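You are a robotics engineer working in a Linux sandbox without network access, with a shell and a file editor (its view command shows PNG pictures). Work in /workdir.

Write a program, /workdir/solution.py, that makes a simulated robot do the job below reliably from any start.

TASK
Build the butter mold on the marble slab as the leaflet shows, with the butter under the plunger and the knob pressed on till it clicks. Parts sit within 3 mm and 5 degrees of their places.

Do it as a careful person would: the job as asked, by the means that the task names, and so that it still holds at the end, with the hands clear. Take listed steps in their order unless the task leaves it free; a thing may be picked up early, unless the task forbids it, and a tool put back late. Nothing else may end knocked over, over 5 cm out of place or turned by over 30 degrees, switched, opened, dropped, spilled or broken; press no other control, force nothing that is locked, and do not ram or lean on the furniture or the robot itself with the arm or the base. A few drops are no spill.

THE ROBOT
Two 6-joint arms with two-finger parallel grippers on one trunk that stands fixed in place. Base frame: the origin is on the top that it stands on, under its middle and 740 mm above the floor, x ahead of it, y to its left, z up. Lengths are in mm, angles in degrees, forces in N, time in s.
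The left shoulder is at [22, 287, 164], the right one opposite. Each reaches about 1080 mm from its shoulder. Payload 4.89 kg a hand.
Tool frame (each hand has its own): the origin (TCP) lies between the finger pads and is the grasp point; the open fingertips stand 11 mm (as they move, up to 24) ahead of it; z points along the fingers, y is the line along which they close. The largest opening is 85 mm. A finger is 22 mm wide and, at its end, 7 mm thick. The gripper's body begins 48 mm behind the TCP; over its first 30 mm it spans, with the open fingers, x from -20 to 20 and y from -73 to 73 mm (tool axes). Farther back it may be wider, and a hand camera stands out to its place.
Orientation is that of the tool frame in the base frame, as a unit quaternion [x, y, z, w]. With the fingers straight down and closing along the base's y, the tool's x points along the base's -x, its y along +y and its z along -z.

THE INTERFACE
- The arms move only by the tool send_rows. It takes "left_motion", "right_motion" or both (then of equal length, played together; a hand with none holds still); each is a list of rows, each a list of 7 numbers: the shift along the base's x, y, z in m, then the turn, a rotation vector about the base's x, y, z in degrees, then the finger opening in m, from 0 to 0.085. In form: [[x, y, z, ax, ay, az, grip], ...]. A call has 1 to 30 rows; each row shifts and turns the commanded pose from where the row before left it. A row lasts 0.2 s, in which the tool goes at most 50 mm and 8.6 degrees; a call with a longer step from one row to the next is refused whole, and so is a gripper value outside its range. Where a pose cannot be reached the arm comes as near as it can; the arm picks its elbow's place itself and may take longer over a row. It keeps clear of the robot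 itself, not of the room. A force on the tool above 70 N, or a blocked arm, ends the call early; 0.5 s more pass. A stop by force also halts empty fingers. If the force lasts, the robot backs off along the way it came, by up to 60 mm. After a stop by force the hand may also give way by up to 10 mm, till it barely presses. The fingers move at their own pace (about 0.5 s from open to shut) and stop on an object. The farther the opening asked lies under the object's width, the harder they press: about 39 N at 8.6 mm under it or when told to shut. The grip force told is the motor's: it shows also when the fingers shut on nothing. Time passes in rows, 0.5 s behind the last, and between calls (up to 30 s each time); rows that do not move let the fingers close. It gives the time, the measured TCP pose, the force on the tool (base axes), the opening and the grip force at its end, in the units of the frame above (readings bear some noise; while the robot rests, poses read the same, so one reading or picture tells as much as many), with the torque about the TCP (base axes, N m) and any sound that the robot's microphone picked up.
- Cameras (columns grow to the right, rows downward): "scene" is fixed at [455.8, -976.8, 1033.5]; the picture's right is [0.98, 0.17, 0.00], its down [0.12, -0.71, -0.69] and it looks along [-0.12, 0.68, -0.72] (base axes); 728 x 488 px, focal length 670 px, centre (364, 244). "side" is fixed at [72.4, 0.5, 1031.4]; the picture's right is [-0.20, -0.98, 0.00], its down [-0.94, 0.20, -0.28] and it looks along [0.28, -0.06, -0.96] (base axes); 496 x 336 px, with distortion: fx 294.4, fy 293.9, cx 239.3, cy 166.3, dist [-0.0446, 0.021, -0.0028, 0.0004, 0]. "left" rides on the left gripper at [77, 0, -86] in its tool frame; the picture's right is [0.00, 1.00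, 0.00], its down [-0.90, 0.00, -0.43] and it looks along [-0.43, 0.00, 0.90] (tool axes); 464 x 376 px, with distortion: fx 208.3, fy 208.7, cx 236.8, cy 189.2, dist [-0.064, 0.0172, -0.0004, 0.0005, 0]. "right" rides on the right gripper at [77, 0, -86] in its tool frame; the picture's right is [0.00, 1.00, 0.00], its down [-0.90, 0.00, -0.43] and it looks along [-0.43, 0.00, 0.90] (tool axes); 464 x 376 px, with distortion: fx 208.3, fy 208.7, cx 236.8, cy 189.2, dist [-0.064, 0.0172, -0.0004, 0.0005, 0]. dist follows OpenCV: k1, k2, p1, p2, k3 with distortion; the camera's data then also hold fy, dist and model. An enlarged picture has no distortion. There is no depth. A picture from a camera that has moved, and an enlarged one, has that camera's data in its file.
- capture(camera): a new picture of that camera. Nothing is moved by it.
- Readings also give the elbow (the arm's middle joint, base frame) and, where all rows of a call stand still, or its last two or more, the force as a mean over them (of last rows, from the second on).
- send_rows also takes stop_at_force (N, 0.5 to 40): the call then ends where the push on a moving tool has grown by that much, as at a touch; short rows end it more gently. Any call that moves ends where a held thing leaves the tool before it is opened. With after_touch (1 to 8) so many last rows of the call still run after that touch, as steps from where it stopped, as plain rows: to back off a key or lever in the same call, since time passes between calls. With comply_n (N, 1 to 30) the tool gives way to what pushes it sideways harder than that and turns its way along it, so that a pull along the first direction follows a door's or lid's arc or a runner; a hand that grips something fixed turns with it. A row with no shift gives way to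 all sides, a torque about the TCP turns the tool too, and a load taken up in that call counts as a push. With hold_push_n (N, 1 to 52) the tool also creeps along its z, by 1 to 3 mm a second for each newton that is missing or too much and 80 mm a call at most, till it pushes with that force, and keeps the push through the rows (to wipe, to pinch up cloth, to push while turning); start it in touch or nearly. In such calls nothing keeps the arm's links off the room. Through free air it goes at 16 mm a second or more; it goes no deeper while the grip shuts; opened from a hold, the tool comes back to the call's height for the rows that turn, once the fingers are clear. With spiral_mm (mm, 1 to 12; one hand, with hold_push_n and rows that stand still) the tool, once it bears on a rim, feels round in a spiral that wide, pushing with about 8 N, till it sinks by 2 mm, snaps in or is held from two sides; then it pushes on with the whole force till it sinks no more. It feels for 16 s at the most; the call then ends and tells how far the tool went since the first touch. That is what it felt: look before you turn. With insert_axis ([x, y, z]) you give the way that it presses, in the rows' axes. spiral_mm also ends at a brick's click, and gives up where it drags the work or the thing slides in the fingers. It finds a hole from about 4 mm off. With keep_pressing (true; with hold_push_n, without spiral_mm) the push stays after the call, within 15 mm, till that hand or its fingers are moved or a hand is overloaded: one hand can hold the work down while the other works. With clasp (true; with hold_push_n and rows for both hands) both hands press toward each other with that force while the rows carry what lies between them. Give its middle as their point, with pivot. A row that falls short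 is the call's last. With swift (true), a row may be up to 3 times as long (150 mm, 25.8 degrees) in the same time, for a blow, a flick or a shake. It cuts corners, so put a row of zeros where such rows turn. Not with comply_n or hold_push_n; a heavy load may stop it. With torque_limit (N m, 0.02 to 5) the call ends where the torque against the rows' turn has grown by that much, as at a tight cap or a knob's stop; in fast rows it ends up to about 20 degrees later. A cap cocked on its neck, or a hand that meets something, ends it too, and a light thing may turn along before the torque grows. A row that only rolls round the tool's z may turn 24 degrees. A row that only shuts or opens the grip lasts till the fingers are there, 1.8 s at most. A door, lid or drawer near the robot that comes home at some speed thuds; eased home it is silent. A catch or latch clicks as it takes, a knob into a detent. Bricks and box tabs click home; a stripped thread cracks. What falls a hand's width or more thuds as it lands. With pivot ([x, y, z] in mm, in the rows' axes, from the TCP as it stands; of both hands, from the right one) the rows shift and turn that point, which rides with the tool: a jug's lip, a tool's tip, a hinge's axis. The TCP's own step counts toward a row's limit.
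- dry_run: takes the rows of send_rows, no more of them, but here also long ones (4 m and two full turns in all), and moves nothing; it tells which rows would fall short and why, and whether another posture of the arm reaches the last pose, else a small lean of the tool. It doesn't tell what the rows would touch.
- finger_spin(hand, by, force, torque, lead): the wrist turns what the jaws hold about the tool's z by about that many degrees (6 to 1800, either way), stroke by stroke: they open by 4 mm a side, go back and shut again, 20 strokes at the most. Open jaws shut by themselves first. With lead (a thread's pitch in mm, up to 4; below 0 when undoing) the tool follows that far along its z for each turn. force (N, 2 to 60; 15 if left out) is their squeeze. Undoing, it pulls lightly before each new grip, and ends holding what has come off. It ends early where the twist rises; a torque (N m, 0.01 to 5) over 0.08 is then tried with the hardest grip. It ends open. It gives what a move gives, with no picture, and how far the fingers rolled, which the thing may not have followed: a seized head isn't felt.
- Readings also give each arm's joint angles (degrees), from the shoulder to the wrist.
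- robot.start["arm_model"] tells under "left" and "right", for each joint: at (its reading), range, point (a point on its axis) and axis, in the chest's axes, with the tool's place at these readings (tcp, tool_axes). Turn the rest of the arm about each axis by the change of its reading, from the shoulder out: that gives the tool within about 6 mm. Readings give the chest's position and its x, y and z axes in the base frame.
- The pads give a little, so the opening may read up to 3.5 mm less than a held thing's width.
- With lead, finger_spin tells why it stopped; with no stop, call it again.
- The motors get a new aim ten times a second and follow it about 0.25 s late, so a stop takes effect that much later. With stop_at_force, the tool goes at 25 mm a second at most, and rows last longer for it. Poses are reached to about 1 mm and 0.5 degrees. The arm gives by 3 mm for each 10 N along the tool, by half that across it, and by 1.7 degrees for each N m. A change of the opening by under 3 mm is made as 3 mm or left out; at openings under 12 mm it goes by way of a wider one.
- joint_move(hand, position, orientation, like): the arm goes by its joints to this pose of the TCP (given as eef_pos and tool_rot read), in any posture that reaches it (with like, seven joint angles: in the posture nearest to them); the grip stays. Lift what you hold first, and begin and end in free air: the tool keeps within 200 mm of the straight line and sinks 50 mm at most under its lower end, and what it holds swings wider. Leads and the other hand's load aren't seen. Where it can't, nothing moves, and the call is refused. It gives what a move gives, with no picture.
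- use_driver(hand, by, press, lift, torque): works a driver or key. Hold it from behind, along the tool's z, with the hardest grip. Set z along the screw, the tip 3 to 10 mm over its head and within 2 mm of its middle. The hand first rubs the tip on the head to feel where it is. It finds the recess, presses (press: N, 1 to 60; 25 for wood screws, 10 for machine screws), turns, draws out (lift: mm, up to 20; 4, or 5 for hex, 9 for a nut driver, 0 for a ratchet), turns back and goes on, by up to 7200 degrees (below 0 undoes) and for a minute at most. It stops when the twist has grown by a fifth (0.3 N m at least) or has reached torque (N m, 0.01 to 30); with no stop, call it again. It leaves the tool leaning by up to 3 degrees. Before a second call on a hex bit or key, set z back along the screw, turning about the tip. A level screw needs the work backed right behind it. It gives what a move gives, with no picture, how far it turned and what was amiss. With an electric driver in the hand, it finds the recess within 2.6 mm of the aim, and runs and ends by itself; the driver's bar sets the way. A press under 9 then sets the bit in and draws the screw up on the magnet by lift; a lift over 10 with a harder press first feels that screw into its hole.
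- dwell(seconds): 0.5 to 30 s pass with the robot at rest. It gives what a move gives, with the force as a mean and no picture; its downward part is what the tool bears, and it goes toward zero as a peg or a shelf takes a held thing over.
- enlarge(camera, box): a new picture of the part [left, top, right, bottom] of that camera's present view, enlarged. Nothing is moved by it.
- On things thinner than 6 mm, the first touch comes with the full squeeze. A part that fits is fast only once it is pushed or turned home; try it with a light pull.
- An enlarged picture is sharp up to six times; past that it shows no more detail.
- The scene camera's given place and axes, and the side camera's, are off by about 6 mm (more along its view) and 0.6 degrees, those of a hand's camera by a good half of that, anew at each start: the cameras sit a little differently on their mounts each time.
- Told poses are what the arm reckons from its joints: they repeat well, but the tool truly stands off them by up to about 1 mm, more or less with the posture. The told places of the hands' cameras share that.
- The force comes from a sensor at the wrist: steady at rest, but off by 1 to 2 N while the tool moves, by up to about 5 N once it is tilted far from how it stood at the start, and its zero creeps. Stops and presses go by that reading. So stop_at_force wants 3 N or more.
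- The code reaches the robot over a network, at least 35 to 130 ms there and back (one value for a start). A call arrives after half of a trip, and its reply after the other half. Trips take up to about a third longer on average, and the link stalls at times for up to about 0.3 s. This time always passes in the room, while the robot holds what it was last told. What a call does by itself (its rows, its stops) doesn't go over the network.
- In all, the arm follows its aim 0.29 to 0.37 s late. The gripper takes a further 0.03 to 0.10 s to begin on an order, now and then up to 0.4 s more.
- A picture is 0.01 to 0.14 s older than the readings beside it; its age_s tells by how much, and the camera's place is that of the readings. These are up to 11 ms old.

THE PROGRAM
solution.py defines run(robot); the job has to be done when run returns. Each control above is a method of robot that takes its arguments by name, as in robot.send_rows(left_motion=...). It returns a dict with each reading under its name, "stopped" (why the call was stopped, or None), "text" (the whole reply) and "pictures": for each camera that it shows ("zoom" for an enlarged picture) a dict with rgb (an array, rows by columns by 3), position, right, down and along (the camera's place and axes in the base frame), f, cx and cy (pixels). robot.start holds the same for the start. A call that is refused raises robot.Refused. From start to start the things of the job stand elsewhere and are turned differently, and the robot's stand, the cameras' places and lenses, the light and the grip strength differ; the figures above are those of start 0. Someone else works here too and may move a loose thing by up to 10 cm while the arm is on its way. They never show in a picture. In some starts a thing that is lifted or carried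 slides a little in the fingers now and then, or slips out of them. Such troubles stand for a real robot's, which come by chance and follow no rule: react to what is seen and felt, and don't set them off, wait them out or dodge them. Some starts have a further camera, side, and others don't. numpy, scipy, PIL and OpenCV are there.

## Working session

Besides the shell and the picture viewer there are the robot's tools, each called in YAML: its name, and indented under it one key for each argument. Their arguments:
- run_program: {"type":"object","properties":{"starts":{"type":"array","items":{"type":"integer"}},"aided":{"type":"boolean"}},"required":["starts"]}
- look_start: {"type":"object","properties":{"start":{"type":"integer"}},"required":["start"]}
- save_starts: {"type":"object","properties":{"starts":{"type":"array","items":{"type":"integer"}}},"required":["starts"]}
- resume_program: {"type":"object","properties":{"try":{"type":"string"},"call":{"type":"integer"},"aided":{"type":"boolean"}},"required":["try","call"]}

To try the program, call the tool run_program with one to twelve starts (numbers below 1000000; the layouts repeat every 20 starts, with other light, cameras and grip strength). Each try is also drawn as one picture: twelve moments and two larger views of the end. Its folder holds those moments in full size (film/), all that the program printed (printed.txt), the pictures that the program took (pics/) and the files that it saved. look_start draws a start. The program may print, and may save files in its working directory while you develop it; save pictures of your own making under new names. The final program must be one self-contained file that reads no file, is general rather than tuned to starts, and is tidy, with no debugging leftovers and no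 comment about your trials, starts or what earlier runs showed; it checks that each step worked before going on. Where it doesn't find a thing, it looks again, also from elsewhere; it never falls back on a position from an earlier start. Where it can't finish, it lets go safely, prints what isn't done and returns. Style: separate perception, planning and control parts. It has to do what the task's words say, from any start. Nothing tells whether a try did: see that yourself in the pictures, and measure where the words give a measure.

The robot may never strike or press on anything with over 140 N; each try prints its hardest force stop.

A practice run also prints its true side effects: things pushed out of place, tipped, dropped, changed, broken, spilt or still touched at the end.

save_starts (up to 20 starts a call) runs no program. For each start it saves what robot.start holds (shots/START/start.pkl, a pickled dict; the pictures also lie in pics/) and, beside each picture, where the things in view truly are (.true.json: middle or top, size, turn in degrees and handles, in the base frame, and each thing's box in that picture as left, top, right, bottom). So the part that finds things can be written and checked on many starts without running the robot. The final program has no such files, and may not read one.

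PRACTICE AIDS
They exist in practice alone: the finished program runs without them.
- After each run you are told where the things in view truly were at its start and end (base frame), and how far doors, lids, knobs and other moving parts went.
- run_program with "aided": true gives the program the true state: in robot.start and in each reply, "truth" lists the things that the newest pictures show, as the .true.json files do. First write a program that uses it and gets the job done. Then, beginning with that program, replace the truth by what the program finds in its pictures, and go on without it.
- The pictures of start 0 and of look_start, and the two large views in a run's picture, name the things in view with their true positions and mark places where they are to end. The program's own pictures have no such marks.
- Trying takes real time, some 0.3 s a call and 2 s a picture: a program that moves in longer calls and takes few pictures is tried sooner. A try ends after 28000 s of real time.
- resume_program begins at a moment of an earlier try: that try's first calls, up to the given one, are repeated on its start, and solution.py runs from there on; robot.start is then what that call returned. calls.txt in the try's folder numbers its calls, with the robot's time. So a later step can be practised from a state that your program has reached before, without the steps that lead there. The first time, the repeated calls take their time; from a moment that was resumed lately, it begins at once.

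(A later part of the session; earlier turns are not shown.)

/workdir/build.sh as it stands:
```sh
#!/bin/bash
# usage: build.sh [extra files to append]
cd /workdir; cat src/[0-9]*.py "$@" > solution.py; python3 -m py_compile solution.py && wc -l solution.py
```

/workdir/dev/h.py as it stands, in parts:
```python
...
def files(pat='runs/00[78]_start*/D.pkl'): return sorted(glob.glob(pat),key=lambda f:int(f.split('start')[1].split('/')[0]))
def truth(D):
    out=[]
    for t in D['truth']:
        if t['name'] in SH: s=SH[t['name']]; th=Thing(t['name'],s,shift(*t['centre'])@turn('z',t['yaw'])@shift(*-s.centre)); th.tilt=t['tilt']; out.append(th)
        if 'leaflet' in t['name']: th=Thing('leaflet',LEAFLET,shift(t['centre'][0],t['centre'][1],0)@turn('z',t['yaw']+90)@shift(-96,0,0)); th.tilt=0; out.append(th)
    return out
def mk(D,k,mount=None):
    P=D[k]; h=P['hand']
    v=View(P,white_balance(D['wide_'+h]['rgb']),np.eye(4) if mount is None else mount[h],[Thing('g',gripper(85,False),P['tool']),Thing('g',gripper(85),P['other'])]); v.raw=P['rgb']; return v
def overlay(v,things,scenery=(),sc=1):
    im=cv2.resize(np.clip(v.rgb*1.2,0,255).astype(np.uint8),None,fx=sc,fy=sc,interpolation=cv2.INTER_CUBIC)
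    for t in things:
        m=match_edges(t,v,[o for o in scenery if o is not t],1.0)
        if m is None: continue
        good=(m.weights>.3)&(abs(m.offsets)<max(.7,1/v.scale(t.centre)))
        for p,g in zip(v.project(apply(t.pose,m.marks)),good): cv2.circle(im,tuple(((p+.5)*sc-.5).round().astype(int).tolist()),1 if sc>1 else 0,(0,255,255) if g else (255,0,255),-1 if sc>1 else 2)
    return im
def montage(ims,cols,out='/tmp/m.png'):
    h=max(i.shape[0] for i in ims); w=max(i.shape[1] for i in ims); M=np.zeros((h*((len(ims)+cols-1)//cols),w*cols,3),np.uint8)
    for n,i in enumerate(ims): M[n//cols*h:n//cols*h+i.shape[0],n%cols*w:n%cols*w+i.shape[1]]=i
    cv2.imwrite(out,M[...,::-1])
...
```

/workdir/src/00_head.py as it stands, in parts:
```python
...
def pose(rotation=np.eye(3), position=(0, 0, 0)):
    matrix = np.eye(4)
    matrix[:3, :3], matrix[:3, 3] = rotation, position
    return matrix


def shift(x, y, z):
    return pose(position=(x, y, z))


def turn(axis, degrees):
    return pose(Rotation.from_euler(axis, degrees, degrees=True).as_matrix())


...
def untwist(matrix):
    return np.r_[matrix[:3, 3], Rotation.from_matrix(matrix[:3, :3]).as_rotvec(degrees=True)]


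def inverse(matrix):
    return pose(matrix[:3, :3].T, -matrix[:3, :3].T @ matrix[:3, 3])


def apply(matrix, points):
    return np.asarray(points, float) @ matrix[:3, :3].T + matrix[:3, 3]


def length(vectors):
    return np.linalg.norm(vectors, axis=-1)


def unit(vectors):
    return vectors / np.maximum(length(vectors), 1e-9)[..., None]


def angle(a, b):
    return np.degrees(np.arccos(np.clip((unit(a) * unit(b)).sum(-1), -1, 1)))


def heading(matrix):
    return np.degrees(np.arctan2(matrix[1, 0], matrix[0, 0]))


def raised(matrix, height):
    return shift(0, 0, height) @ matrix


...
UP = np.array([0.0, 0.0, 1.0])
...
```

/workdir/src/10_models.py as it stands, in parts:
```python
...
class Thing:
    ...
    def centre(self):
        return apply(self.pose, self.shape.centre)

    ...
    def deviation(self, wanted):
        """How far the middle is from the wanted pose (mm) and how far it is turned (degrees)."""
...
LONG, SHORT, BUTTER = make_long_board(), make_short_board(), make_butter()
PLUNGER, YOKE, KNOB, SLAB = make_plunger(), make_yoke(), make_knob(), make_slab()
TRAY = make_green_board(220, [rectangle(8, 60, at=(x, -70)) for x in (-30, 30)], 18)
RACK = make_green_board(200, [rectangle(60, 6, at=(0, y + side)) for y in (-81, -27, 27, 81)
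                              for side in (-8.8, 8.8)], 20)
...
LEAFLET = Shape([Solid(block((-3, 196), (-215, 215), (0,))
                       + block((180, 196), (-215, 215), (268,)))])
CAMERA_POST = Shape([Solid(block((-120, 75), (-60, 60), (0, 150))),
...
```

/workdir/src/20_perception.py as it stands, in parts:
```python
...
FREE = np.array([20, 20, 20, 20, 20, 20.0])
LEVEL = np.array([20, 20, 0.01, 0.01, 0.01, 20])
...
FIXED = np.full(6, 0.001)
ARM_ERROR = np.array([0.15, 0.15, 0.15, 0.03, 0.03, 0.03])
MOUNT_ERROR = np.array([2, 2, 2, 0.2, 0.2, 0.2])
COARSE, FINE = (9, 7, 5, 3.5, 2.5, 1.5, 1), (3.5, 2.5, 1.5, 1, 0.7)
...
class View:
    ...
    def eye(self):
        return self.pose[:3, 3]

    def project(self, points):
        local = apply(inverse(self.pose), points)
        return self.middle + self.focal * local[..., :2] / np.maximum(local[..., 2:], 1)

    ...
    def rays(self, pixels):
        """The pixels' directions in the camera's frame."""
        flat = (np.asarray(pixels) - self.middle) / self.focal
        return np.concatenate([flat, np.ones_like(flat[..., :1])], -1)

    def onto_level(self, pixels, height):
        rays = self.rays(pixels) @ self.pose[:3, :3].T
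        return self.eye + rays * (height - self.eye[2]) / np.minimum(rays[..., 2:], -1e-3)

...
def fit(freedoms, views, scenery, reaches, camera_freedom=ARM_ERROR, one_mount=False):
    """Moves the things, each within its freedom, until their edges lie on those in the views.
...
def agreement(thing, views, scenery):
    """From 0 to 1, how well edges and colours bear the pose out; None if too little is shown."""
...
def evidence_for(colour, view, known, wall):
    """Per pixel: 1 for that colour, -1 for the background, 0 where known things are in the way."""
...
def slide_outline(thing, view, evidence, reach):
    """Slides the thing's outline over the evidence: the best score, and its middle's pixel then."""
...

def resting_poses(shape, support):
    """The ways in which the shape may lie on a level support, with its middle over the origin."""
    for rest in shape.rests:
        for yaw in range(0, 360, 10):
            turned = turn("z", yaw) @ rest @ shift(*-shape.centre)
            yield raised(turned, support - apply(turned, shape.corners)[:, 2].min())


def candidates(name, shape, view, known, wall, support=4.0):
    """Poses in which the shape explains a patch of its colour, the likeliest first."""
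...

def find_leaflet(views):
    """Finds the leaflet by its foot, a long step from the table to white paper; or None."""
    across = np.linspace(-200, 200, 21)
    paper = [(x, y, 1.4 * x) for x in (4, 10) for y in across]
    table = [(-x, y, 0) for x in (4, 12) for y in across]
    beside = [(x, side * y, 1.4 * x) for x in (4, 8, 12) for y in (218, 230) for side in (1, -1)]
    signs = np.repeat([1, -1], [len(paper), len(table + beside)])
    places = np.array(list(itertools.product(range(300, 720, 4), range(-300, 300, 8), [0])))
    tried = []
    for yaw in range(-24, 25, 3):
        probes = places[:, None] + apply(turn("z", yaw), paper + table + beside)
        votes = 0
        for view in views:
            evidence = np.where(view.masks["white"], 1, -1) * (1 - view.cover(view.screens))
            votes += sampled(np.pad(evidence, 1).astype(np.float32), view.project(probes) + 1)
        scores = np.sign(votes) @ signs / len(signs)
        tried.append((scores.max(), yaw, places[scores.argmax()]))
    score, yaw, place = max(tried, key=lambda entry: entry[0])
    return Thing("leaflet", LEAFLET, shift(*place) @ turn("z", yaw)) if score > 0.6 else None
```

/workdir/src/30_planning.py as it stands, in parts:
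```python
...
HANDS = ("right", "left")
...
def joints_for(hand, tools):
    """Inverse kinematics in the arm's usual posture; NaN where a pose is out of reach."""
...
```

View /tmp/m.png

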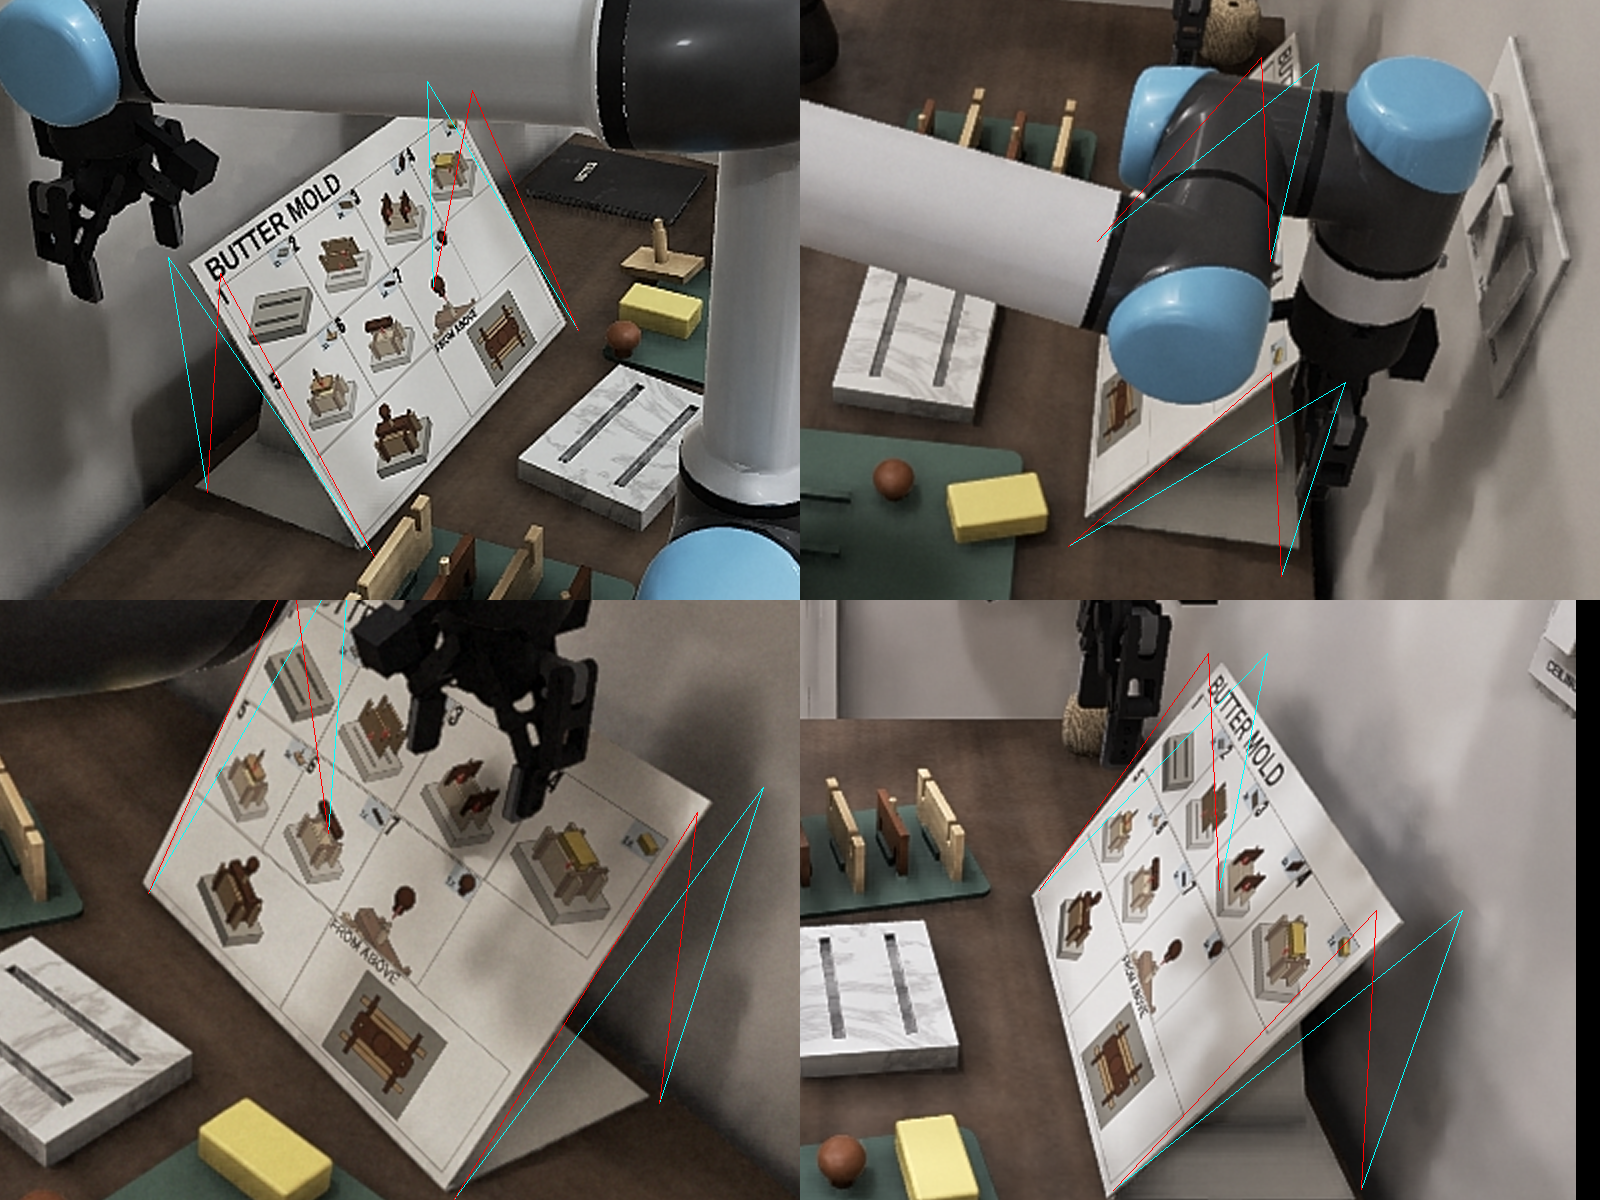

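```bash
cd /workdir && sed -i 's/block((180, 196), (-215, 215), (268,))/block((145, 160), (-215, 215), (268,))/' src/10_models.py && sed -i 's/1\.4 \* x/1.7 * x/g' src/20_perception.py && ./build.sh && cat > dev/t6.py <<'E'
from h import *
def near(th,T):
    c=[(th.deviation(t.pose),t.tilt) for t in T if t.shape is th.shape]
    return min(c)
mounts={}
for f in files():
    D=pickle.load(open(f,'rb')); T=truth(D); t0=time.time()
    V=[mk(D,'wide_'+h) for h in HANDS]
    lf=find_leaflet(V); known=[lf]; wall=lf.pose[0,3]+170
    msg=[]
    for name,shape,views,n,sup in (('slab',SLAB,V,1,0),('tray',TRAY,V[:1],1,0),('rack',RACK,V[1:],1,0),('long',LONG,V[1:],2,8),('short',SHORT,V[1:],2,8),('butter',BUTTER,V[:1],1,8),('plunger',PLUNGER,V[:1],1,8),('yoke',YOKE,V[:1],1,8),('knob',KNOB,V[:1],1,8)):
        for i in range(n):
            C=sorted([c for v in views for c in candidates(name,shape,v,known,wall,sup)],key=lambda c:-c[0])
            known.append(C[0][1]); d=near(C[0][1],T)
            other=[c[0] for c in C if c[1].deviation(C[0][1].pose)[0]>40]
            msg.append(f"{name} {C[0][0]:.2f}/{max(other+[0]):.2f} {d[0][0]:.0f}mm {d[0][1]:.0f}d")
    print(f[-13:-6],' | '.join(msg),round(time.time()-t0,1))
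E
export OMP_NUM_THREADS=1; python3 dev/t6.py
```

```text
1117 solution.py
start20 slab 0.91/0.11 5mm 2d | tray 0.78/0.36 5mm 178d | rack 0.56/0.00 7mm 177d | long 0.67/0.61 1mm 3d | long 0.61/0.10 2mm 3d | short 0.61/0.52 2mm 3d | short 0.52/0.27 1mm 3d | butter 0.77/0.56 1mm 1d | plunger 0.71/0.00 10mm 2d | yoke 0.80/0.25 2mm 2d | knob 0.80/0.00 3mm 180d 3.3
start21 slab 0.83/0.17 1mm 3d | tray 0.77/0.00 7mm 180d | rack 0.60/0.11 8mm 176d | long 0.66/0.61 7mm 4d | long 0.61/0.00 7mm 4d | short 0.47/0.45 8mm 6d | short 0.45/0.30 4mm 4d | butter 0.78/0.00 5mm 1d | plunger 0.81/0.57 11mm 125d | yoke 0.64/0.30 3mm 0d | knob 0.83/0.00 6mm 0d 3.1
start22 slab 0.87/0.16 3mm 1d | tray 0.65/0.17 1mm 180d | rack 0.60/0.00 22mm 94d | long 0.68/0.56 8mm 4d | long 0.56/0.00 7mm 4d | short 0.51/0.46 5mm 4d | short 0.46/0.22 7mm 4d | butter 0.83/0.00 3mm 3d | plunger 0.86/0.43 4mm 3d | yoke 0.79/0.29 10mm 0d | knob 0.77/0.00 2mm 180d 3.4
start23 slab 0.83/0.00 8mm 2d | tray 0.72/0.27 4mm 178d | rack 0.57/0.10 7mm 179d | long 0.83/0.76 5mm 1d | long 0.76/0.00 6mm 1d | short 0.60/0.54 3mm 1d | short 0.54/0.20 3mm 1d | butter 0.83/0.00 3mm 2d | plunger 0.80/0.00 12mm 125d | yoke 0.79/0.24 7mm 3d | knob 0.86/0.00 8mm 180d 3.1
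start24 slab 0.79/0.12 4mm 4d | tray 0.69/0.00 3mm 178d | rack 0.63/0.10 1mm 178d | long 0.80/0.72 5mm 2d | long 0.72/0.00 6mm 2d | short 0.55/0.51 4mm 2d | short 0.51/0.26 4mm 2d | butter 0.83/0.00 2mm 4d | plunger 0.82/0.53 15mm 125d | yoke 0.79/0.22 10mm 3d | knob 0.80/0.00 9mm 75d 3.3
start25 slab 0.86/0.18 9mm 3d | tray 0.71/0.17 3mm 180d | rack 0.58/0.10 2mm 178d | long 0.79/0.78 4mm 2d | long 0.78/0.00 4mm 2d | short 0.59/0.52 2mm 2d | short 0.52/0.28 4mm 2d | butter 0.85/0.00 5mm 1d | plunger 0.81/0.63 4mm 3d | yoke 0.75/0.22 4mm 3d | knob 0.76/0.00 6mm 180d 3.4
start26 slab 0.81/0.15 6mm 5d | tray 0.80/0.16 7mm 178d | rack 0.63/0.11 3mm 178d | long 0.74/0.70 8mm 2d | long 0.70/0.00 8mm 2d | short 0.55/0.52 6mm 2d | short 0.52/0.23 5mm 2d | butter 0.78/0.00 7mm 1d | plunger 0.80/0.55 4mm 5d | yoke 0.70/0.24 10mm 1d | knob 0.81/0.00 9mm 180d 3.3
start28 slab 0.82/0.20 5mm 5d | tray 0.75/0.00 3mm 176d | rack 0.64/0.11 1mm 178d | long 0.79/0.76 5mm 2d | long 0.76/0.00 7mm 2d | short 0.66/0.58 5mm 2d | short 0.58/0.00 5mm 2d | butter 0.87/0.00 3mm 2d | plunger 0.80/0.55 3mm 4d | yoke 0.69/0.22 7mm 2d | knob 0.80/0.00 4mm 180d 3.2
start29 slab 0.79/0.28 5mm 4d | tray 0.66/0.00 8mm 179d | rack 0.57/0.11 17mm 88d | long 0.75/0.65 8mm 2d | long 0.65/0.00 11mm 2d | short 0.58/0.52 9mm 2d | short 0.52/0.26 6mm 2d | butter 0.86/0.00 5mm 1d | plunger 0.74/0.48 7mm 3d | yoke 0.71/0.21 4mm 5d | knob 0.76/0.00 4mm 180d 3.4
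start30 slab 0.85/0.55 5mm 3d | tray 0.75/0.25 3mm 176d | rack 0.64/0.28 1mm 176d | long 0.65/0.57 8mm 4d | long 0.57/0.00 4mm 4d | short 0.56/0.47 3mm 4d | short 0.47/0.00 3mm 4d | butter 0.72/0.00 2mm 2d | plunger 0.63/0.00 7mm 2d | yoke 0.38/0.27 43mm 10d | knob 0.86/0.00 9mm 0d 2.9
start31 slab 0.87/0.00 1mm 3d | tray 0.84/0.26 4mm 180d | rack 0.57/0.00 5mm 177d | long 0.72/0.72 5mm 3d | long 0.72/0.00 2mm 3d | short 0.57/0.54 3mm 3d | short 0.54/0.30 3mm 3d | butter 0.71/0.00 6mm 1d | plunger 0.75/0.00 21mm 108d | yoke 0.68/0.25 10mm 2d | knob 0.84/0.00 12mm 0d 3.1
start33 slab 0.84/0.49 11mm 3d | tray 0.77/0.00 7mm 180d | rack 0.58/0.00 25mm 95d | long 0.61/0.56 2mm 5d | long 0.56/0.00 5mm 5d | short 0.51/0.43 4mm 5d | short 0.43/0.21 7mm 5d | butter 0.82/0.59 3mm 3d | plunger 0.83/0.54 6mm 4d | yoke 0.69/0.25 4mm 4d | knob 0.78/0.00 4mm 180d 3.3
start35 slab 0.86/0.00 8mm 1d | tray 0.66/0.32 5mm 180d | rack 0.60/0.00 9mm 177d | long 0.71/0.65 2mm 3d | long 0.65/0.06 6mm 3d | short 0.50/0.49 4mm 3d | short 0.49/0.24 7mm 3d | butter 0.68/0.00 3mm 4d | plunger 0.83/0.00 2mm 1d | yoke 0.75/0.25 9mm 3d | knob 0.83/0.00 7mm 180d 3.4
start36 slab 0.83/0.11 7mm 3d | tray 0.75/0.00 4mm 177d | rack 0.62/0.13 6mm 178d | long 0.77/0.76 8mm 2d | long 0.76/0.00 5mm 2d | short 0.54/0.48 5mm 2d | short 0.48/0.00 5mm 2d | butter 0.79/0.00 3mm 4d | plunger 0.78/0.43 2mm 3d | yoke 0.79/0.22 6mm 3d | knob 0.78/0.00 4mm 180d 3.2
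start37 slab 0.82/0.18 5mm 3d | tray 0.72/0.16 10mm 176d | rack 0.61/0.11 2mm 177d | long 0.73/0.69 4mm 3d | long 0.69/0.00 3mm 3d | short 0.61/0.58 3mm 3d | short 0.58/0.28 2mm 3d | butter 0.84/0.00 4mm 2d | plunger 0.82/0.55 4mm 3d | yoke 0.83/0.26 4mm 2d | knob 0.86/0.00 8mm 180d 3.4
start39 slab 0.86/0.16 1mm 1d | tray 0.76/0.00 1mm 178d | rack 0.62/0.11 2mm 178d | long 0.73/0.67 8mm 2d | long 0.67/0.00 9mm 2d | short 0.54/0.48 6mm 2d | short 0.48/0.29 6mm 2d | butter 0.75/0.56 2mm 5d | plunger 0.70/0.50 5mm 4d | yoke 0.74/0.25 3mm 1d | knob 0.86/0.00 8mm 180d 3.6
```

```bash
cd /workdir && python3 - <<'E'
s=open('/workdir/src/20_perception.py').read()
a=s.index('def resting_poses'); b=s.index('def find_leaflet')
s=s[:a]+'''def crossing(views, pixels, height):
    """The point nearest to the pixels' rays; with only one ray, the height decides."""
    matrix, vector = 0.01 * np.outer(UP, UP), 0.01 * height * UP
    for view, pixel in zip(views, pixels):
        ray = unit(view.pose[:3, :3] @ view.rays(pixel))
        aside = np.eye(3) - np.outer(ray, ray)
        matrix, vector = matrix + aside, vector + aside @ view.eye
    return np.linalg.solve(matrix, vector)


@functools.lru_cache(maxsize=None)
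def lying_poses(shape, askew):
    """The ways in which the shape rests, or may lie askew, with its middle over the origin."""
    turns = [turn("z", yaw) @ rest for rest in shape.rests for yaw in range(0, 360, 10)]
    if askew:
        turns = [pose(matrix) for matrix in Rotation.random(3000, 0).as_matrix()]
    same, kept = np.array(shape.symmetries)[:, :3, :3], []
    least = 1 + 2 * np.cos(np.radians(22 if askew else 8))
    for turned in turns:
        if not kept or np.einsum("kij,sij->ks", np.array(kept)[:, :3, :3],
                                 turned[:3, :3] @ same).max() < least:
            kept.append(turned @ shift(*-shape.centre))
    return [raised(turned, -apply(turned, shape.corners)[:, 2].min()) for turned in kept]


def poses_under(shape, view, pixel, support, askew=False):
    """Poses of the shape on a support of that height, with its middle at the pixel."""
    for lying in lying_poses(shape, askew):
        x, y, _ = view.onto_level(pixel, support + apply(lying, shape.centre)[2])
        yield shift(x, y, support) @ lying


def best_guesses(shape, guesses, views, evidences, count):
    """Slides each guess onto the colour in the views; gives the best ones that differ."""
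    tried = []
    for guess in guesses:
        thing = Thing("", shape, guess)
        height = thing.centre[2]
        for reach in (max(15, 0.6 * shape.radius), 6):
            scores, pixels = zip(*(slide_outline(thing, view, evidence, reach)
                                   for view, evidence in zip(views, evidences)))
            thing.pose = shift(*(crossing(views, pixels, height) - thing.centre)) @ thing.pose
        tried.append((np.mean(scores), thing))
    kept = []
    for score, thing in sorted(tried, key=lambda pair: -pair[0]):
        if len(kept) < count and all(distance > 15 or degrees > 24 for distance, degrees in
                                     (thing.deviation(other) for _, other in kept)):
            kept.append((score, thing.pose))
    return kept


def best_fit(thing, guesses, views, scenery, freedom):
    """Fits the thing from each guess and leaves it at the best; gives that fit's agreement."""
    results = []
    for guess in guesses:
        thing.pose = guess
        fit({thing: freedom}, views, scenery, COARSE, FIXED)
        results.append((agreement(thing, views, scenery) or 0, thing.pose))
    score, thing.pose = max(results, key=lambda result: result[0])
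    return score


'''+s[b:]
open('/workdir/src/20_perception.py','w').write(s)
E
./build.sh; cat > dev/t7.py <<'E'
from h import *
mounts={}
for f in files():
    D=pickle.load(open(f,'rb')); T=truth(D); t0=time.time()
    slab=[t for t in T if t.shape is SLAB][0]; p0=slab.pose; M={}; msg=[]
    for h in HANDS:
        V=[mk(D,f'slab_{h}{i}') for i in range(3)]+[mk(D,'half1_right' if h=='right' else 'half0_left')]
        slab.pose=shift(4,-4,0)@p0@turn('z',3)
        fit({slab:LEVEL},V,T,(14,12)+COARSE+(1,.7),MOUNT_ERROR,True)
        M[h]=inverse(V[0].told)@V[0].pose
        msg.append(f"{h} {untwist(M[h])} slab {slab.pose[:2,3]-p0[:2,3]} {heading(slab.pose)-heading(p0):.2f} ag {agreement(slab,V,T):.2f}")
    mounts[f]=M
    print(f[-13:-6],' | '.join(msg),round(time.time()-t0,1))
pickle.dump(mounts,open('dev/mounts.pkl','wb'))
E
export OMP_NUM_THREADS=1; python3 dev/t7.py
```

```text
1143 solution.py
start20 right [-1.92 -1.23  2.13 -0.14  0.03  0.11] slab [0.2  0.38] -0.46 ag 0.91 | left [-1.83  3.62  1.29  0.18 -0.02  0.01] slab [-0.73  1.2 ] -0.24 ag 0.86 1.1
start21 right [-2.25 -2.03  0.03  0.08 -0.19  0.07] slab [-0.71 -0.53] 0.47 ag 0.86 | left [-2.7   1.24 -1.33  0.22 -0.29  0.  ] slab [-0.03  0.46] 0.51 ag 0.89 1.1
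start22 right [ 3.55  2.62 -7.73 -0.01 -0.17  0.01] slab [0.49 0.33] 0.38 ag 0.86 | left [-2.01  2.11  5.12  0.23 -0.53  0.25] slab [0.05 0.49] 0.49 ag 0.90 1.0
start23 right [-0.89  1.6  -6.51  0.13 -0.35 -0.24] slab [-0.21  0.13] 0.40 ag 0.85 | left [-3.42  4.77 -9.99  0.2   0.07  0.44] slab [ 0.31 -0.25] 0.31 ag 0.85 1.0
start24 right [ 2.66  1.44 -7.69 -0.02 -0.25 -0.41] slab [-1.18  0.7 ] 0.21 ag 0.85 | left [ 3.   -1.28 -2.49 -0.01 -0.04 -0.15] slab [-0.52  0.39] -0.11 ag 0.91 1.0
start25 right [-0.62  0.22 -6.29 -0.19 -0.42  0.21] slab [0.28 0.28] 0.01 ag 0.88 | left [ 1.17  2.21 -4.59  0.14  0.01  0.1 ] slab [0.34 0.28] -0.02 ag 0.90 1.0
start26 right [ 0.79 -0.24  1.15  0.39 -0.02 -0.51] slab [0.78 2.12] -0.13 ag 0.81 | left [ 2.2  -1.69 -5.36  0.17 -0.08  0.03] slab [0.75 0.2 ] -0.05 ag 0.87 1.0
start28 right [ 1.51  1.62 -4.67  0.04 -0.47 -0.05] slab [-1.19 -0.91] -0.12 ag 0.89 | left [ 1.17 -1.76 -5.21 -0.03  0.18 -0.24] slab [-0.25 -0.08] -0.32 ag 0.90 1.0
start29 right [ 1.26  1.03 -1.42  0.14  0.41  0.09] slab [0.74 1.03] -0.08 ag 0.79 | left [-1.82 -2.43  5.62  0.31 -0.48  0.17] slab [ 0.11 -0.08] -0.23 ag 0.87 1.0
start30 right [ 0.24  1.05  5.6  -0.12  0.26  0.11] slab [1.22 0.19] 0.15 ag 0.89 | left [ 2.64 -2.55 -0.86 -0.15  0.1  -0.29] slab [-0.03 -0.63] -0.03 ag 0.89 1.0
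start31 right [ 4.33  0.8  -1.    0.02  0.05  0.1 ] slab [-0.04 -0.64] 0.15 ag 0.88 | left [-1.15  3.25 -1.22  0.12 -0.23 -0.06] slab [-0.32 -0.63] 0.33 ag 0.88 1.0
start33 right [-0.96  0.04 -0.52 -0.18 -0.17  0.1 ] slab [-0.01  0.48] -0.42 ag 0.84 | left [ 1.66  1.4   3.47 -0.27  0.21 -0.16] slab [-0.17  0.34] -0.25 ag 0.86 1.0
start35 right [-1.42 -1.56  6.24 -0.05 -0.17  0.08] slab [-0.99 -0.4 ] 0.07 ag 0.88 | left [ 0.08  1.24  6.21 -0.16  0.05  0.01] slab [-1.74  1.21] 0.21 ag 0.81 1.0
start36 right [ 0.33  0.09  1.63  0.2  -0.2   0.13] slab [-0.57 -1.12] 0.19 ag 0.85 | left [ 0.75 -0.93 -4.36  0.11  0.23 -0.19] slab [-0.47 -0.07] 0.22 ag 0.88 1.0
start37 right [-0.78  1.49 -4.91  0.23 -0.42  0.09] slab [ 0.51 -1.06] -0.12 ag 0.84 | left [-1.7   1.28 -1.97  0.15  0.12  0.2 ] slab [ 0.03 -0.19] -0.16 ag 0.83 1.0
start39 right [ 3.1   0.07 -0.9   0.03 -0.14 -0.06] slab [-0.74  0.21] -0.16 ag 0.82 | left [-2.91 -1.16 -3.15  0.08  0.02 -0.2 ] slab [ 0.57 -0.34] -0.26 ag 0.86 1.0
```

```bash
cd /workdir && cat > dev/t8.py <<'E'
from h import *
mounts=pickle.load(open('dev/mounts.pkl','rb')); ims=[]; rng=np.random.default_rng(1)
for f in files():
    D=pickle.load(open(f,'rb')); T=truth(D); t0=time.time(); M=mounts[f]; msg=[]
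    for k in [k for k in D if k[-1]=='0' and 'slab' not in k and 'half' not in k]:
        name=k.split('_')[0][:-1]; V=[mk(D,k,M),mk(D,k[:-1]+'1',M)]
        c=crossing(V,[v.size/2 for v in V],20)
        th=min([t for t in T if t.name==name],key=lambda t:length(t.centre-c)); p0=th.pose; c0=th.centre
        known=[t for t in T if t is not th and (t.name!=name or 'board' in name)]
        ev=[cv2.GaussianBlur(evidence_for(th.shape.colour,v,known,700),(0,0),1) for v in V]
        t1=time.time()
        G=best_guesses(th.shape,poses_under(th.shape,V[0],V[0].project(c0+rng.normal(size=3)*5),8),V,ev,4)
        res=[]
        for s,g in G: res.append((best_fit(th,[g],V,known,FREE),s,th.pose))
        a,s,th.pose=max(res,key=lambda r:r[0])
        wrong=[r[0] for r in res if th.deviation(r[2])[1]>6 or th.deviation(r[2])[0]>2]
        tilt=angle(th.pose[:3,2],UP); tilt=min(tilt,180-tilt) if th.shape in (YOKE,BUTTER) else tilt
        msg.append(f"{name.split()[-1 if 'board' not in name and 'block' not in name else 0][:5]} {a:.2f}/{max(wrong+[0]):.2f} #{[r[0] for r in res].index(a)} {length(th.centre-c0):.1f}mm t{tilt:.0f}/{th.tilt}")
        if a<.6 or length(th.centre-c0)>2.5 or abs(tilt-th.tilt)>3: ims+=[overlay(v,[th],known) for v in V]; msg[-1]+='**'
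    print(f[-13:-6],' | '.join(msg),round(time.time()-t0,1))
if ims: montage(ims[:16],4)
E
export OMP_NUM_THREADS=1; python3 dev/t8.py
```

```text
start20 cold 1.00/0.38 #0 0.8mm t0/0 | plung 0.50/0.36 #0 3.5mm t9/15** | yoke 0.94/0.42 #0 1.1mm t9/9 | knob 0.96/0.63 #0 0.3mm t1/0 | long 0.94/0.27 #0 0.7mm t1/0 | short 0.83/0.14 #0 0.6mm t0/0 3.8
start21 cold 1.00/0.51 #0 1.2mm t0/0 | plung 0.95/0.53 #0 1.6mm t9/9 | yoke 0.78/0.35 #0 1.4mm t0/0 | knob 0.98/0.69 #0 0.9mm t0/0 | long 0.94/0.30 #0 0.5mm t0/0 | short 0.81/0.10 #0 1.0mm t0/0 3.9
start22 cold 1.00/0.48 #0 1.4mm t1/0 | plung 0.97/0.26 #0 1.3mm t9/9 | yoke 0.97/0.40 #0 0.9mm t0/0 | knob 0.99/0.67 #0 0.6mm t0/0 | long 0.93/0.27 #0 0.2mm t0/0 | short 0.84/0.15 #0 0.8mm t0/0 3.8
start23 cold 1.00/0.82 #0 0.8mm t0/0 | plung 0.98/0.54 #0 0.6mm t0/0 | yoke 0.84/0.33 #0 0.4mm t18/18 | knob 0.95/0.61 #0 0.7mm t1/0 | long 0.94/0.31 #0 0.6mm t0/0 | short 0.82/0.25 #0 0.8mm t0/0 3.7
start24 cold 1.00/0.84 #0 0.8mm t1/0 | plung 0.95/0.56 #0 0.8mm t0/0 | yoke 0.90/0.35 #0 1.6mm t14/14 | knob 0.83/0.55 #0 0.8mm t72/74 | long 0.93/0.23 #0 1.0mm t0/0 | short 0.86/0.24 #0 0.9mm t0/0 3.9
start25 cold 1.00/0.79 #0 0.1mm t1/0 | plung 0.97/0.63 #0 0.3mm t0/0 | yoke 0.93/0.29 #0 0.3mm t1/0 | knob 0.99/0.67 #0 0.2mm t0/0 | long 0.93/0.24 #0 1.1mm t0/0 | short 0.80/0.15 #0 1.6mm t0/0 3.7
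start26 cold 1.00/0.62 #0 1.7mm t1/0 | plung 0.84/0.25 #2 2.5mm t0/0 | yoke 0.84/0.33 #0 2.1mm t1/0 | knob 0.96/0.65 #0 2.3mm t1/0 | long 0.92/0.21 #0 1.0mm t0/0 | short 0.81/0.16 #0 0.5mm t0/0 3.7
start28 cold 0.99/0.67 #0 1.6mm t14/14 | plung 0.94/0.29 #0 1.8mm t0/0 | yoke 0.63/0.24 #0 2.8mm t6/5** | knob 0.91/0.65 #0 1.8mm t3/0 | long 0.95/0.25 #0 0.3mm t0/0 | short 0.82/0.21 #0 0.7mm t0/0 3.7
start29 cold 1.00/0.70 #0 1.0mm t0/0 | plung 0.93/0.37 #1 0.9mm t0/0 | yoke 0.91/0.51 #0 0.7mm t0/0 | knob 0.92/0.61 #0 1.0mm t0/0 | long 0.90/0.24 #0 1.3mm t1/0 | short 0.76/0.22 #0 1.1mm t1/0 3.7
start30 cold 0.93/0.74 #0 2.4mm t1/0 | plung 0.96/0.63 #0 1.9mm t0/0 | yoke 0.69/0.34 #0 3.0mm t8/8** | knob 0.93/0.60 #0 2.3mm t1/0 | long 0.94/0.32 #0 0.8mm t0/0 | short 0.84/0.13 #0 0.3mm t0/0 3.6
start31 cold 1.00/0.41 #0 0.5mm t0/0 | plung 0.97/0.29 #3 0.3mm t8/8 | yoke 0.94/0.41 #0 0.6mm t0/0 | knob 0.89/0.57 #0 0.6mm t2/0 | long 0.90/0.20 #0 1.0mm t0/0 | short 0.77/0.18 #0 0.9mm t0/0 3.9
start33 cold 0.99/0.71 #0 0.3mm t1/0 | plung 0.95/0.28 #0 0.6mm t8/8 | yoke 0.94/0.57 #0 0.6mm t4/4 | knob 0.98/0.67 #0 0.4mm t1/0 | long 0.92/0.20 #0 0.6mm t0/0 | short 0.76/0.11 #0 0.6mm t0/0 3.8
start35 cold 1.00/0.76 #0 0.5mm t0/0 | plung 0.97/0.65 #0 0.6mm t0/0 | yoke 0.98/0.22 #0 1.4mm t24/25 | knob 1.00/0.69 #0 0.5mm t0/0 | long 0.64/0.24 #0 2.9mm t0/0** | short 0.59/0.13 #0 3.6mm t0/0** 3.7
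start36 cold 1.00/0.71 #0 0.7mm t0/0 | plung 0.95/0.49 #0 1.1mm t0/0 | yoke 0.93/0.25 #0 1.2mm t16/16 | knob 0.94/0.61 #0 0.5mm t0/0 | long 0.93/0.28 #0 0.5mm t0/0 | short 0.80/0.16 #0 0.3mm t0/0 3.8
start37 cold 1.00/0.79 #0 0.7mm t0/0 | plung 0.97/0.54 #2 1.2mm t0/0 | yoke 0.96/0.24 #0 0.7mm t19/19 | knob 0.96/0.82 #0 1.1mm t180/180 | long 0.94/0.33 #0 0.8mm t0/0 | short 0.87/0.23 #0 0.7mm t0/0 3.7
start39 cold 1.00/0.67 #0 1.2mm t0/0 | plung 0.92/0.50 #0 1.3mm t0/0 | yoke 0.78/0.18 #0 1.0mm t11/12 | knob 0.88/0.59 #0 1.0mm t3/0 | long 0.91/0.27 #0 0.6mm t0/0 | short 0.80/0.14 #0 0.4mm t0/0 3.6
```

View /tmp/m.png

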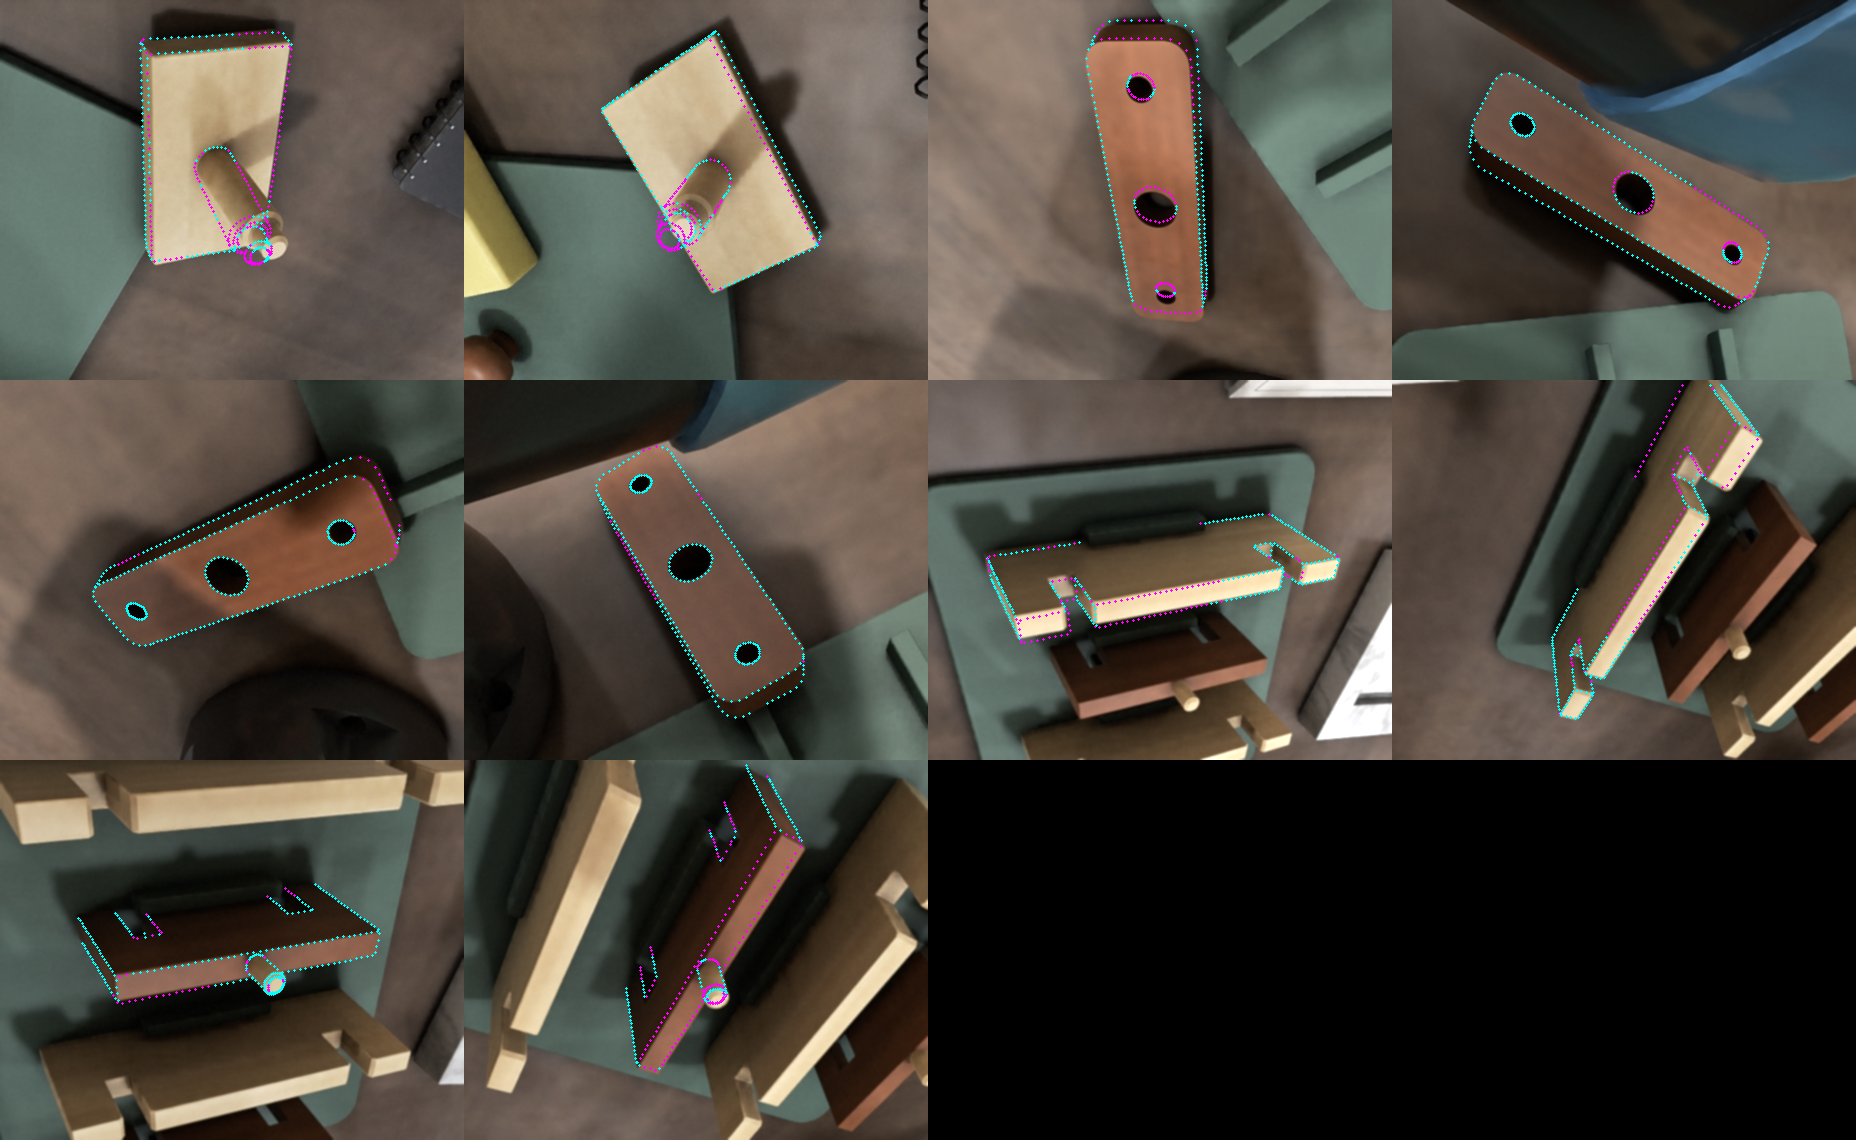

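```bash
cd /workdir && cat > dev/t9.py <<'E'
from h import *
ims=[]
for s,h in ((35,'left'),(28,'right'),(26,'right')):
    f=glob.glob(f'runs/00[78]_start{s}/D.pkl')[0]
    D=pickle.load(open(f,'rb')); T=truth(D)
    slab=[t for t in T if t.shape is SLAB][0]; p0=slab.pose
    V=[mk(D,f'slab_{h}{i}') for i in range(3)]+[mk(D,'half1_right' if h=='right' else 'half0_left')]
    slab.pose=shift(4,-4,0)@p0@turn('z',3)
    for rep in range(3):
        fit({slab:LEVEL},V,T,(14,12)+COARSE+(1,.7) if rep==0 else FINE,MOUNT_ERROR,True)
        print(s,untwist(inverse(V[0].told)@V[0].pose),slab.pose[:2,3]-p0[:2,3],[round(agreement(slab,[v],T),2) for v in V])
        if rep==0: ims+=[overlay(v,[slab],T) for v in V]
    # everything this hand saw, one mount
    K=[k for k in D if k!='truth' and D[k]['hand']==h and 'wide' not in k]
    M={h:inverse(V[0].told)@V[0].pose}; W=[mk(D,k,M) for k in K]
    fr={t:(LEVEL if t.shape in(SLAB,TRAY,RACK) else FREE) for t in T if t.shape is not LEAFLET and t.tilt==0}
    fit(fr,W,T,(5,)+FINE+FINE,MOUNT_ERROR,True); print('   all',untwist(inverse(W[0].told)@W[0].pose),slab.pose[:2,3]-p0[:2,3])
    P=[w.pose for w in W]; fit(fr,W,T,FINE,ARM_ERROR*2)
    for k,w,p in zip(K,W,P): print('      ',k,untwist(inverse(p)@w.pose),joints_for(h,D[k]['tool'])[0].round())
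montage(ims,4)
E
export OMP_NUM_THREADS=1; python3 dev/t9.py
```

```text
35 [ 0.08  1.24  6.21 -0.16  0.05  0.01] [-1.74  1.21] [np.float64(0.79), np.float64(0.92), np.float64(0.8), np.float64(0.73)]
35 [-0.08  1.42  6.32 -0.16  0.05  0.01] [-1.63  0.97] [np.float64(0.8), np.float64(0.94), np.float64(0.81), np.float64(0.73)]
35 [-0.14  1.52  6.36 -0.15  0.04  0.01] [-1.58  0.87] [np.float64(0.81), np.float64(0.94), np.float64(0.8), np.float64(0.73)]
   all [-1.25  3.11  6.99 -0.04 -0.03  0.05] [-0.79 -0.62]
       half0_left [ 0.05  0.06 -0.21  0.01  0.01 -0.02] [-11. -38. 114.  76.  90. -11.]
       half1_left [ 0.05  0.02 -0.07  0.    0.01  0.01] [-11. -38. 114.  76.  90. -11.]
       slab_left0 [ 0.06  0.1   0.11 -0.04  0.   -0.01] [ 66.   6. 111. 123. 113.  36.]
       slab_left1 [-0.09 -0.39  0.09  0.04 -0.01 -0.02] [ 23.   3. 117. 117.  65.  23.]
       slab_left2 [ 0.08 -0.31  0.08  0.05  0.02  0.  ] [ 47.  14.  93.  89.  90. 138.]
       long mold board0_left0 [-0.1   0.07 -0.26 -0.01 -0.    0.01] [-16. -13. 122.  85.  71. 161.]
       long mold board0_left1 [-0.19  0.19 -0.19 -0.04 -0.04 -0.03] [ 19.   6. 102.  82. 100. 142.]
       short mold board1_left0 [ 0.09  0.09 -0.14 -0.03  0.04  0.01] [-18. -23. 128.  81.  72. 160.]
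       short mold board1_left1 [ 0.01  0.07 -0.07 -0.03 -0.01 -0.02] [ 21.   1. 107.  81.  98. 144.]
28 [ 1.51  1.62 -4.67  0.04 -0.47 -0.05] [-1.19 -0.91] [np.float64(0.78), np.float64(0.94), np.float64(0.98), np.float64(0.89)]
28 [ 1.74  1.79 -4.67  0.07 -0.51 -0.05] [-1.16 -0.92] [np.float64(0.78), np.float64(0.94), np.float64(0.98), np.float64(0.88)]
28 [ 1.77  1.83 -4.66  0.08 -0.52 -0.05] [-1.16 -0.92] [np.float64(0.78), np.float64(0.94), np.float64(0.98), np.float64(0.88)]
   all [ 1.49  1.94 -4.76  0.09 -0.45 -0.01] [-1.09 -0.9 ]
       half0_right [-0.08  0.07 -0.16 -0.01 -0.03  0.  ] [  8. -32. 112.  80.  90.   8.]
       half1_right [-0.09  0.06 -0.15 -0.01 -0.03 -0.01] [  8. -32. 112.  80.  90.   8.]
       slab_right0 [ 0.18  0.07 -0.01 -0.02  0.03  0.04] [ 64.   6. 111. 127. 110.  63.]
       slab_right1 [-0.03 -0.26  0.02  0.05  0.02 -0.01] [ 50.  20.  85.  86.  89. 140.]
       slab_right2 [-0.04 -0.26 -0.07  0.05 -0.01 -0.  ] [ 28. -11. 130. 119.  65. 148.]
       cold butter block0_right0 [ 0.04 -0.32 -0.1   0.07  0.01 -0.01] [ 36.   7. 103.  83.  92. 157.]
       cold butter block0_right1 [ 0.12  0.06  0.1  -0.03  0.03  0.01] [ -5. -22. 132.  82.  69. 140.]
       butter plunger1_right0 [ 0.32  0.02 -0.25  0.    0.07  0.03] [ 14.  -5. 113.  82. 102. 137.]
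       butter plunger1_right1 [ 0.22  0.01 -0.07  0.01  0.05  0.01] [-29. -23. 128.  77.  77. 149.]
       mold yoke2_right0 [ 0.08 -0.22 -0.12  0.04  0.02 -0.  ] [ 32. -22. 129.  81.  94. 154.]
       mold yoke2_right1 [-0.   -0.69 -0.23  0.13  0.01 -0.01] [-22. -22. 140.  85.  77. -26.]
       plunger knob3_right0 [-0.28 -0.21 -0.1   0.05 -0.05 -0.03] [ 37.  25.  91.  81.  95. -22.]
       plunger knob3_right1 [ 0.01 -0.21 -0.07  0.04  0.   -0.  ] [  0.   4. 115.  86.  71. -38.]
26 [ 0.79 -0.24  1.15  0.39 -0.02 -0.51] [0.78 2.12] [np.float64(0.66), np.float64(0.92), np.float64(0.88), np.float64(0.8)]
26 [ 0.9   0.14  1.13  0.46 -0.05 -0.49] [0.78 2.06] [np.float64(0.7), np.float64(0.92), np.float64(0.88), np.float64(0.81)]
26 [ 0.91  0.32  1.16  0.5  -0.06 -0.48] [0.78 2.06] [np.float64(0.68), np.float64(0.92), np.float64(0.88), np.float64(0.81)]
   all [ 1.23 -0.49  0.29  0.36 -0.13 -0.52] [0.67 1.83]
       half0_right [-0.09  0.03 -0.18  0.01 -0.03  0.01] [  8. -32. 112.  80.  90.   8.]
       half1_right [-0.15  0.12 -0.34  0.   -0.01  0.01] [  8. -32. 112.  80.  90.   8.]
       slab_right0 [ 0.07  0.36 -0.07 -0.09  0.02  0.02] [ 63.   7. 109. 127. 109.  61.]
       slab_right1 [-0.08 -0.06  0.09 -0.01  0.01 -0.  ] [ 49.  22.  82.  86.  89. 140.]
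       slab_right2 [-0.1  -0.17  0.29  0.02 -0.01 -0.  ] [ 37.  13. 101. 110.  68. -25.]
       cold butter block0_right0 [-0.03 -0.1  -0.03  0.02 -0.01 -0.  ] [  37.   16.   94.   82.  100. -143.]
       cold butter block0_right1 [-0.19  0.19  0.08 -0.04 -0.04 -0.  ] [   6.   -1.  113.   92.   70. -118.]
       butter plunger1_right0 [ 0.32 -0.11 -0.2   0.05  0.06  0.03] [  27.   -2.  113.   77.  101. -120.]
       butter plunger1_right1 [ 0.33  0.13 -0.2  -0.04  0.12  0.04] [ -16.  -12.  120.   80.   81. -110.]
       mold yoke2_right0 [-0.07 -0.08  0.04  0.02  0.   -0.02] [  50.   -8.  120.   84.   90. -160.]
       mold yoke2_right1 [ 0.15 -0.1   0.17  0.01  0.03 -0.  ] [ 12. -28. 137.  87.  70. -84.]
       plunger knob3_right0 [-0.04 -0.21 -0.06  0.04 -0.   -0.  ] [  40.    6.  106.   82.   98. -139.]
       plunger knob3_right1 [-0.08  0.11  0.05 -0.02 -0.02 -0.  ] [   4.  -15.  124.   89.   71. -120.]
```

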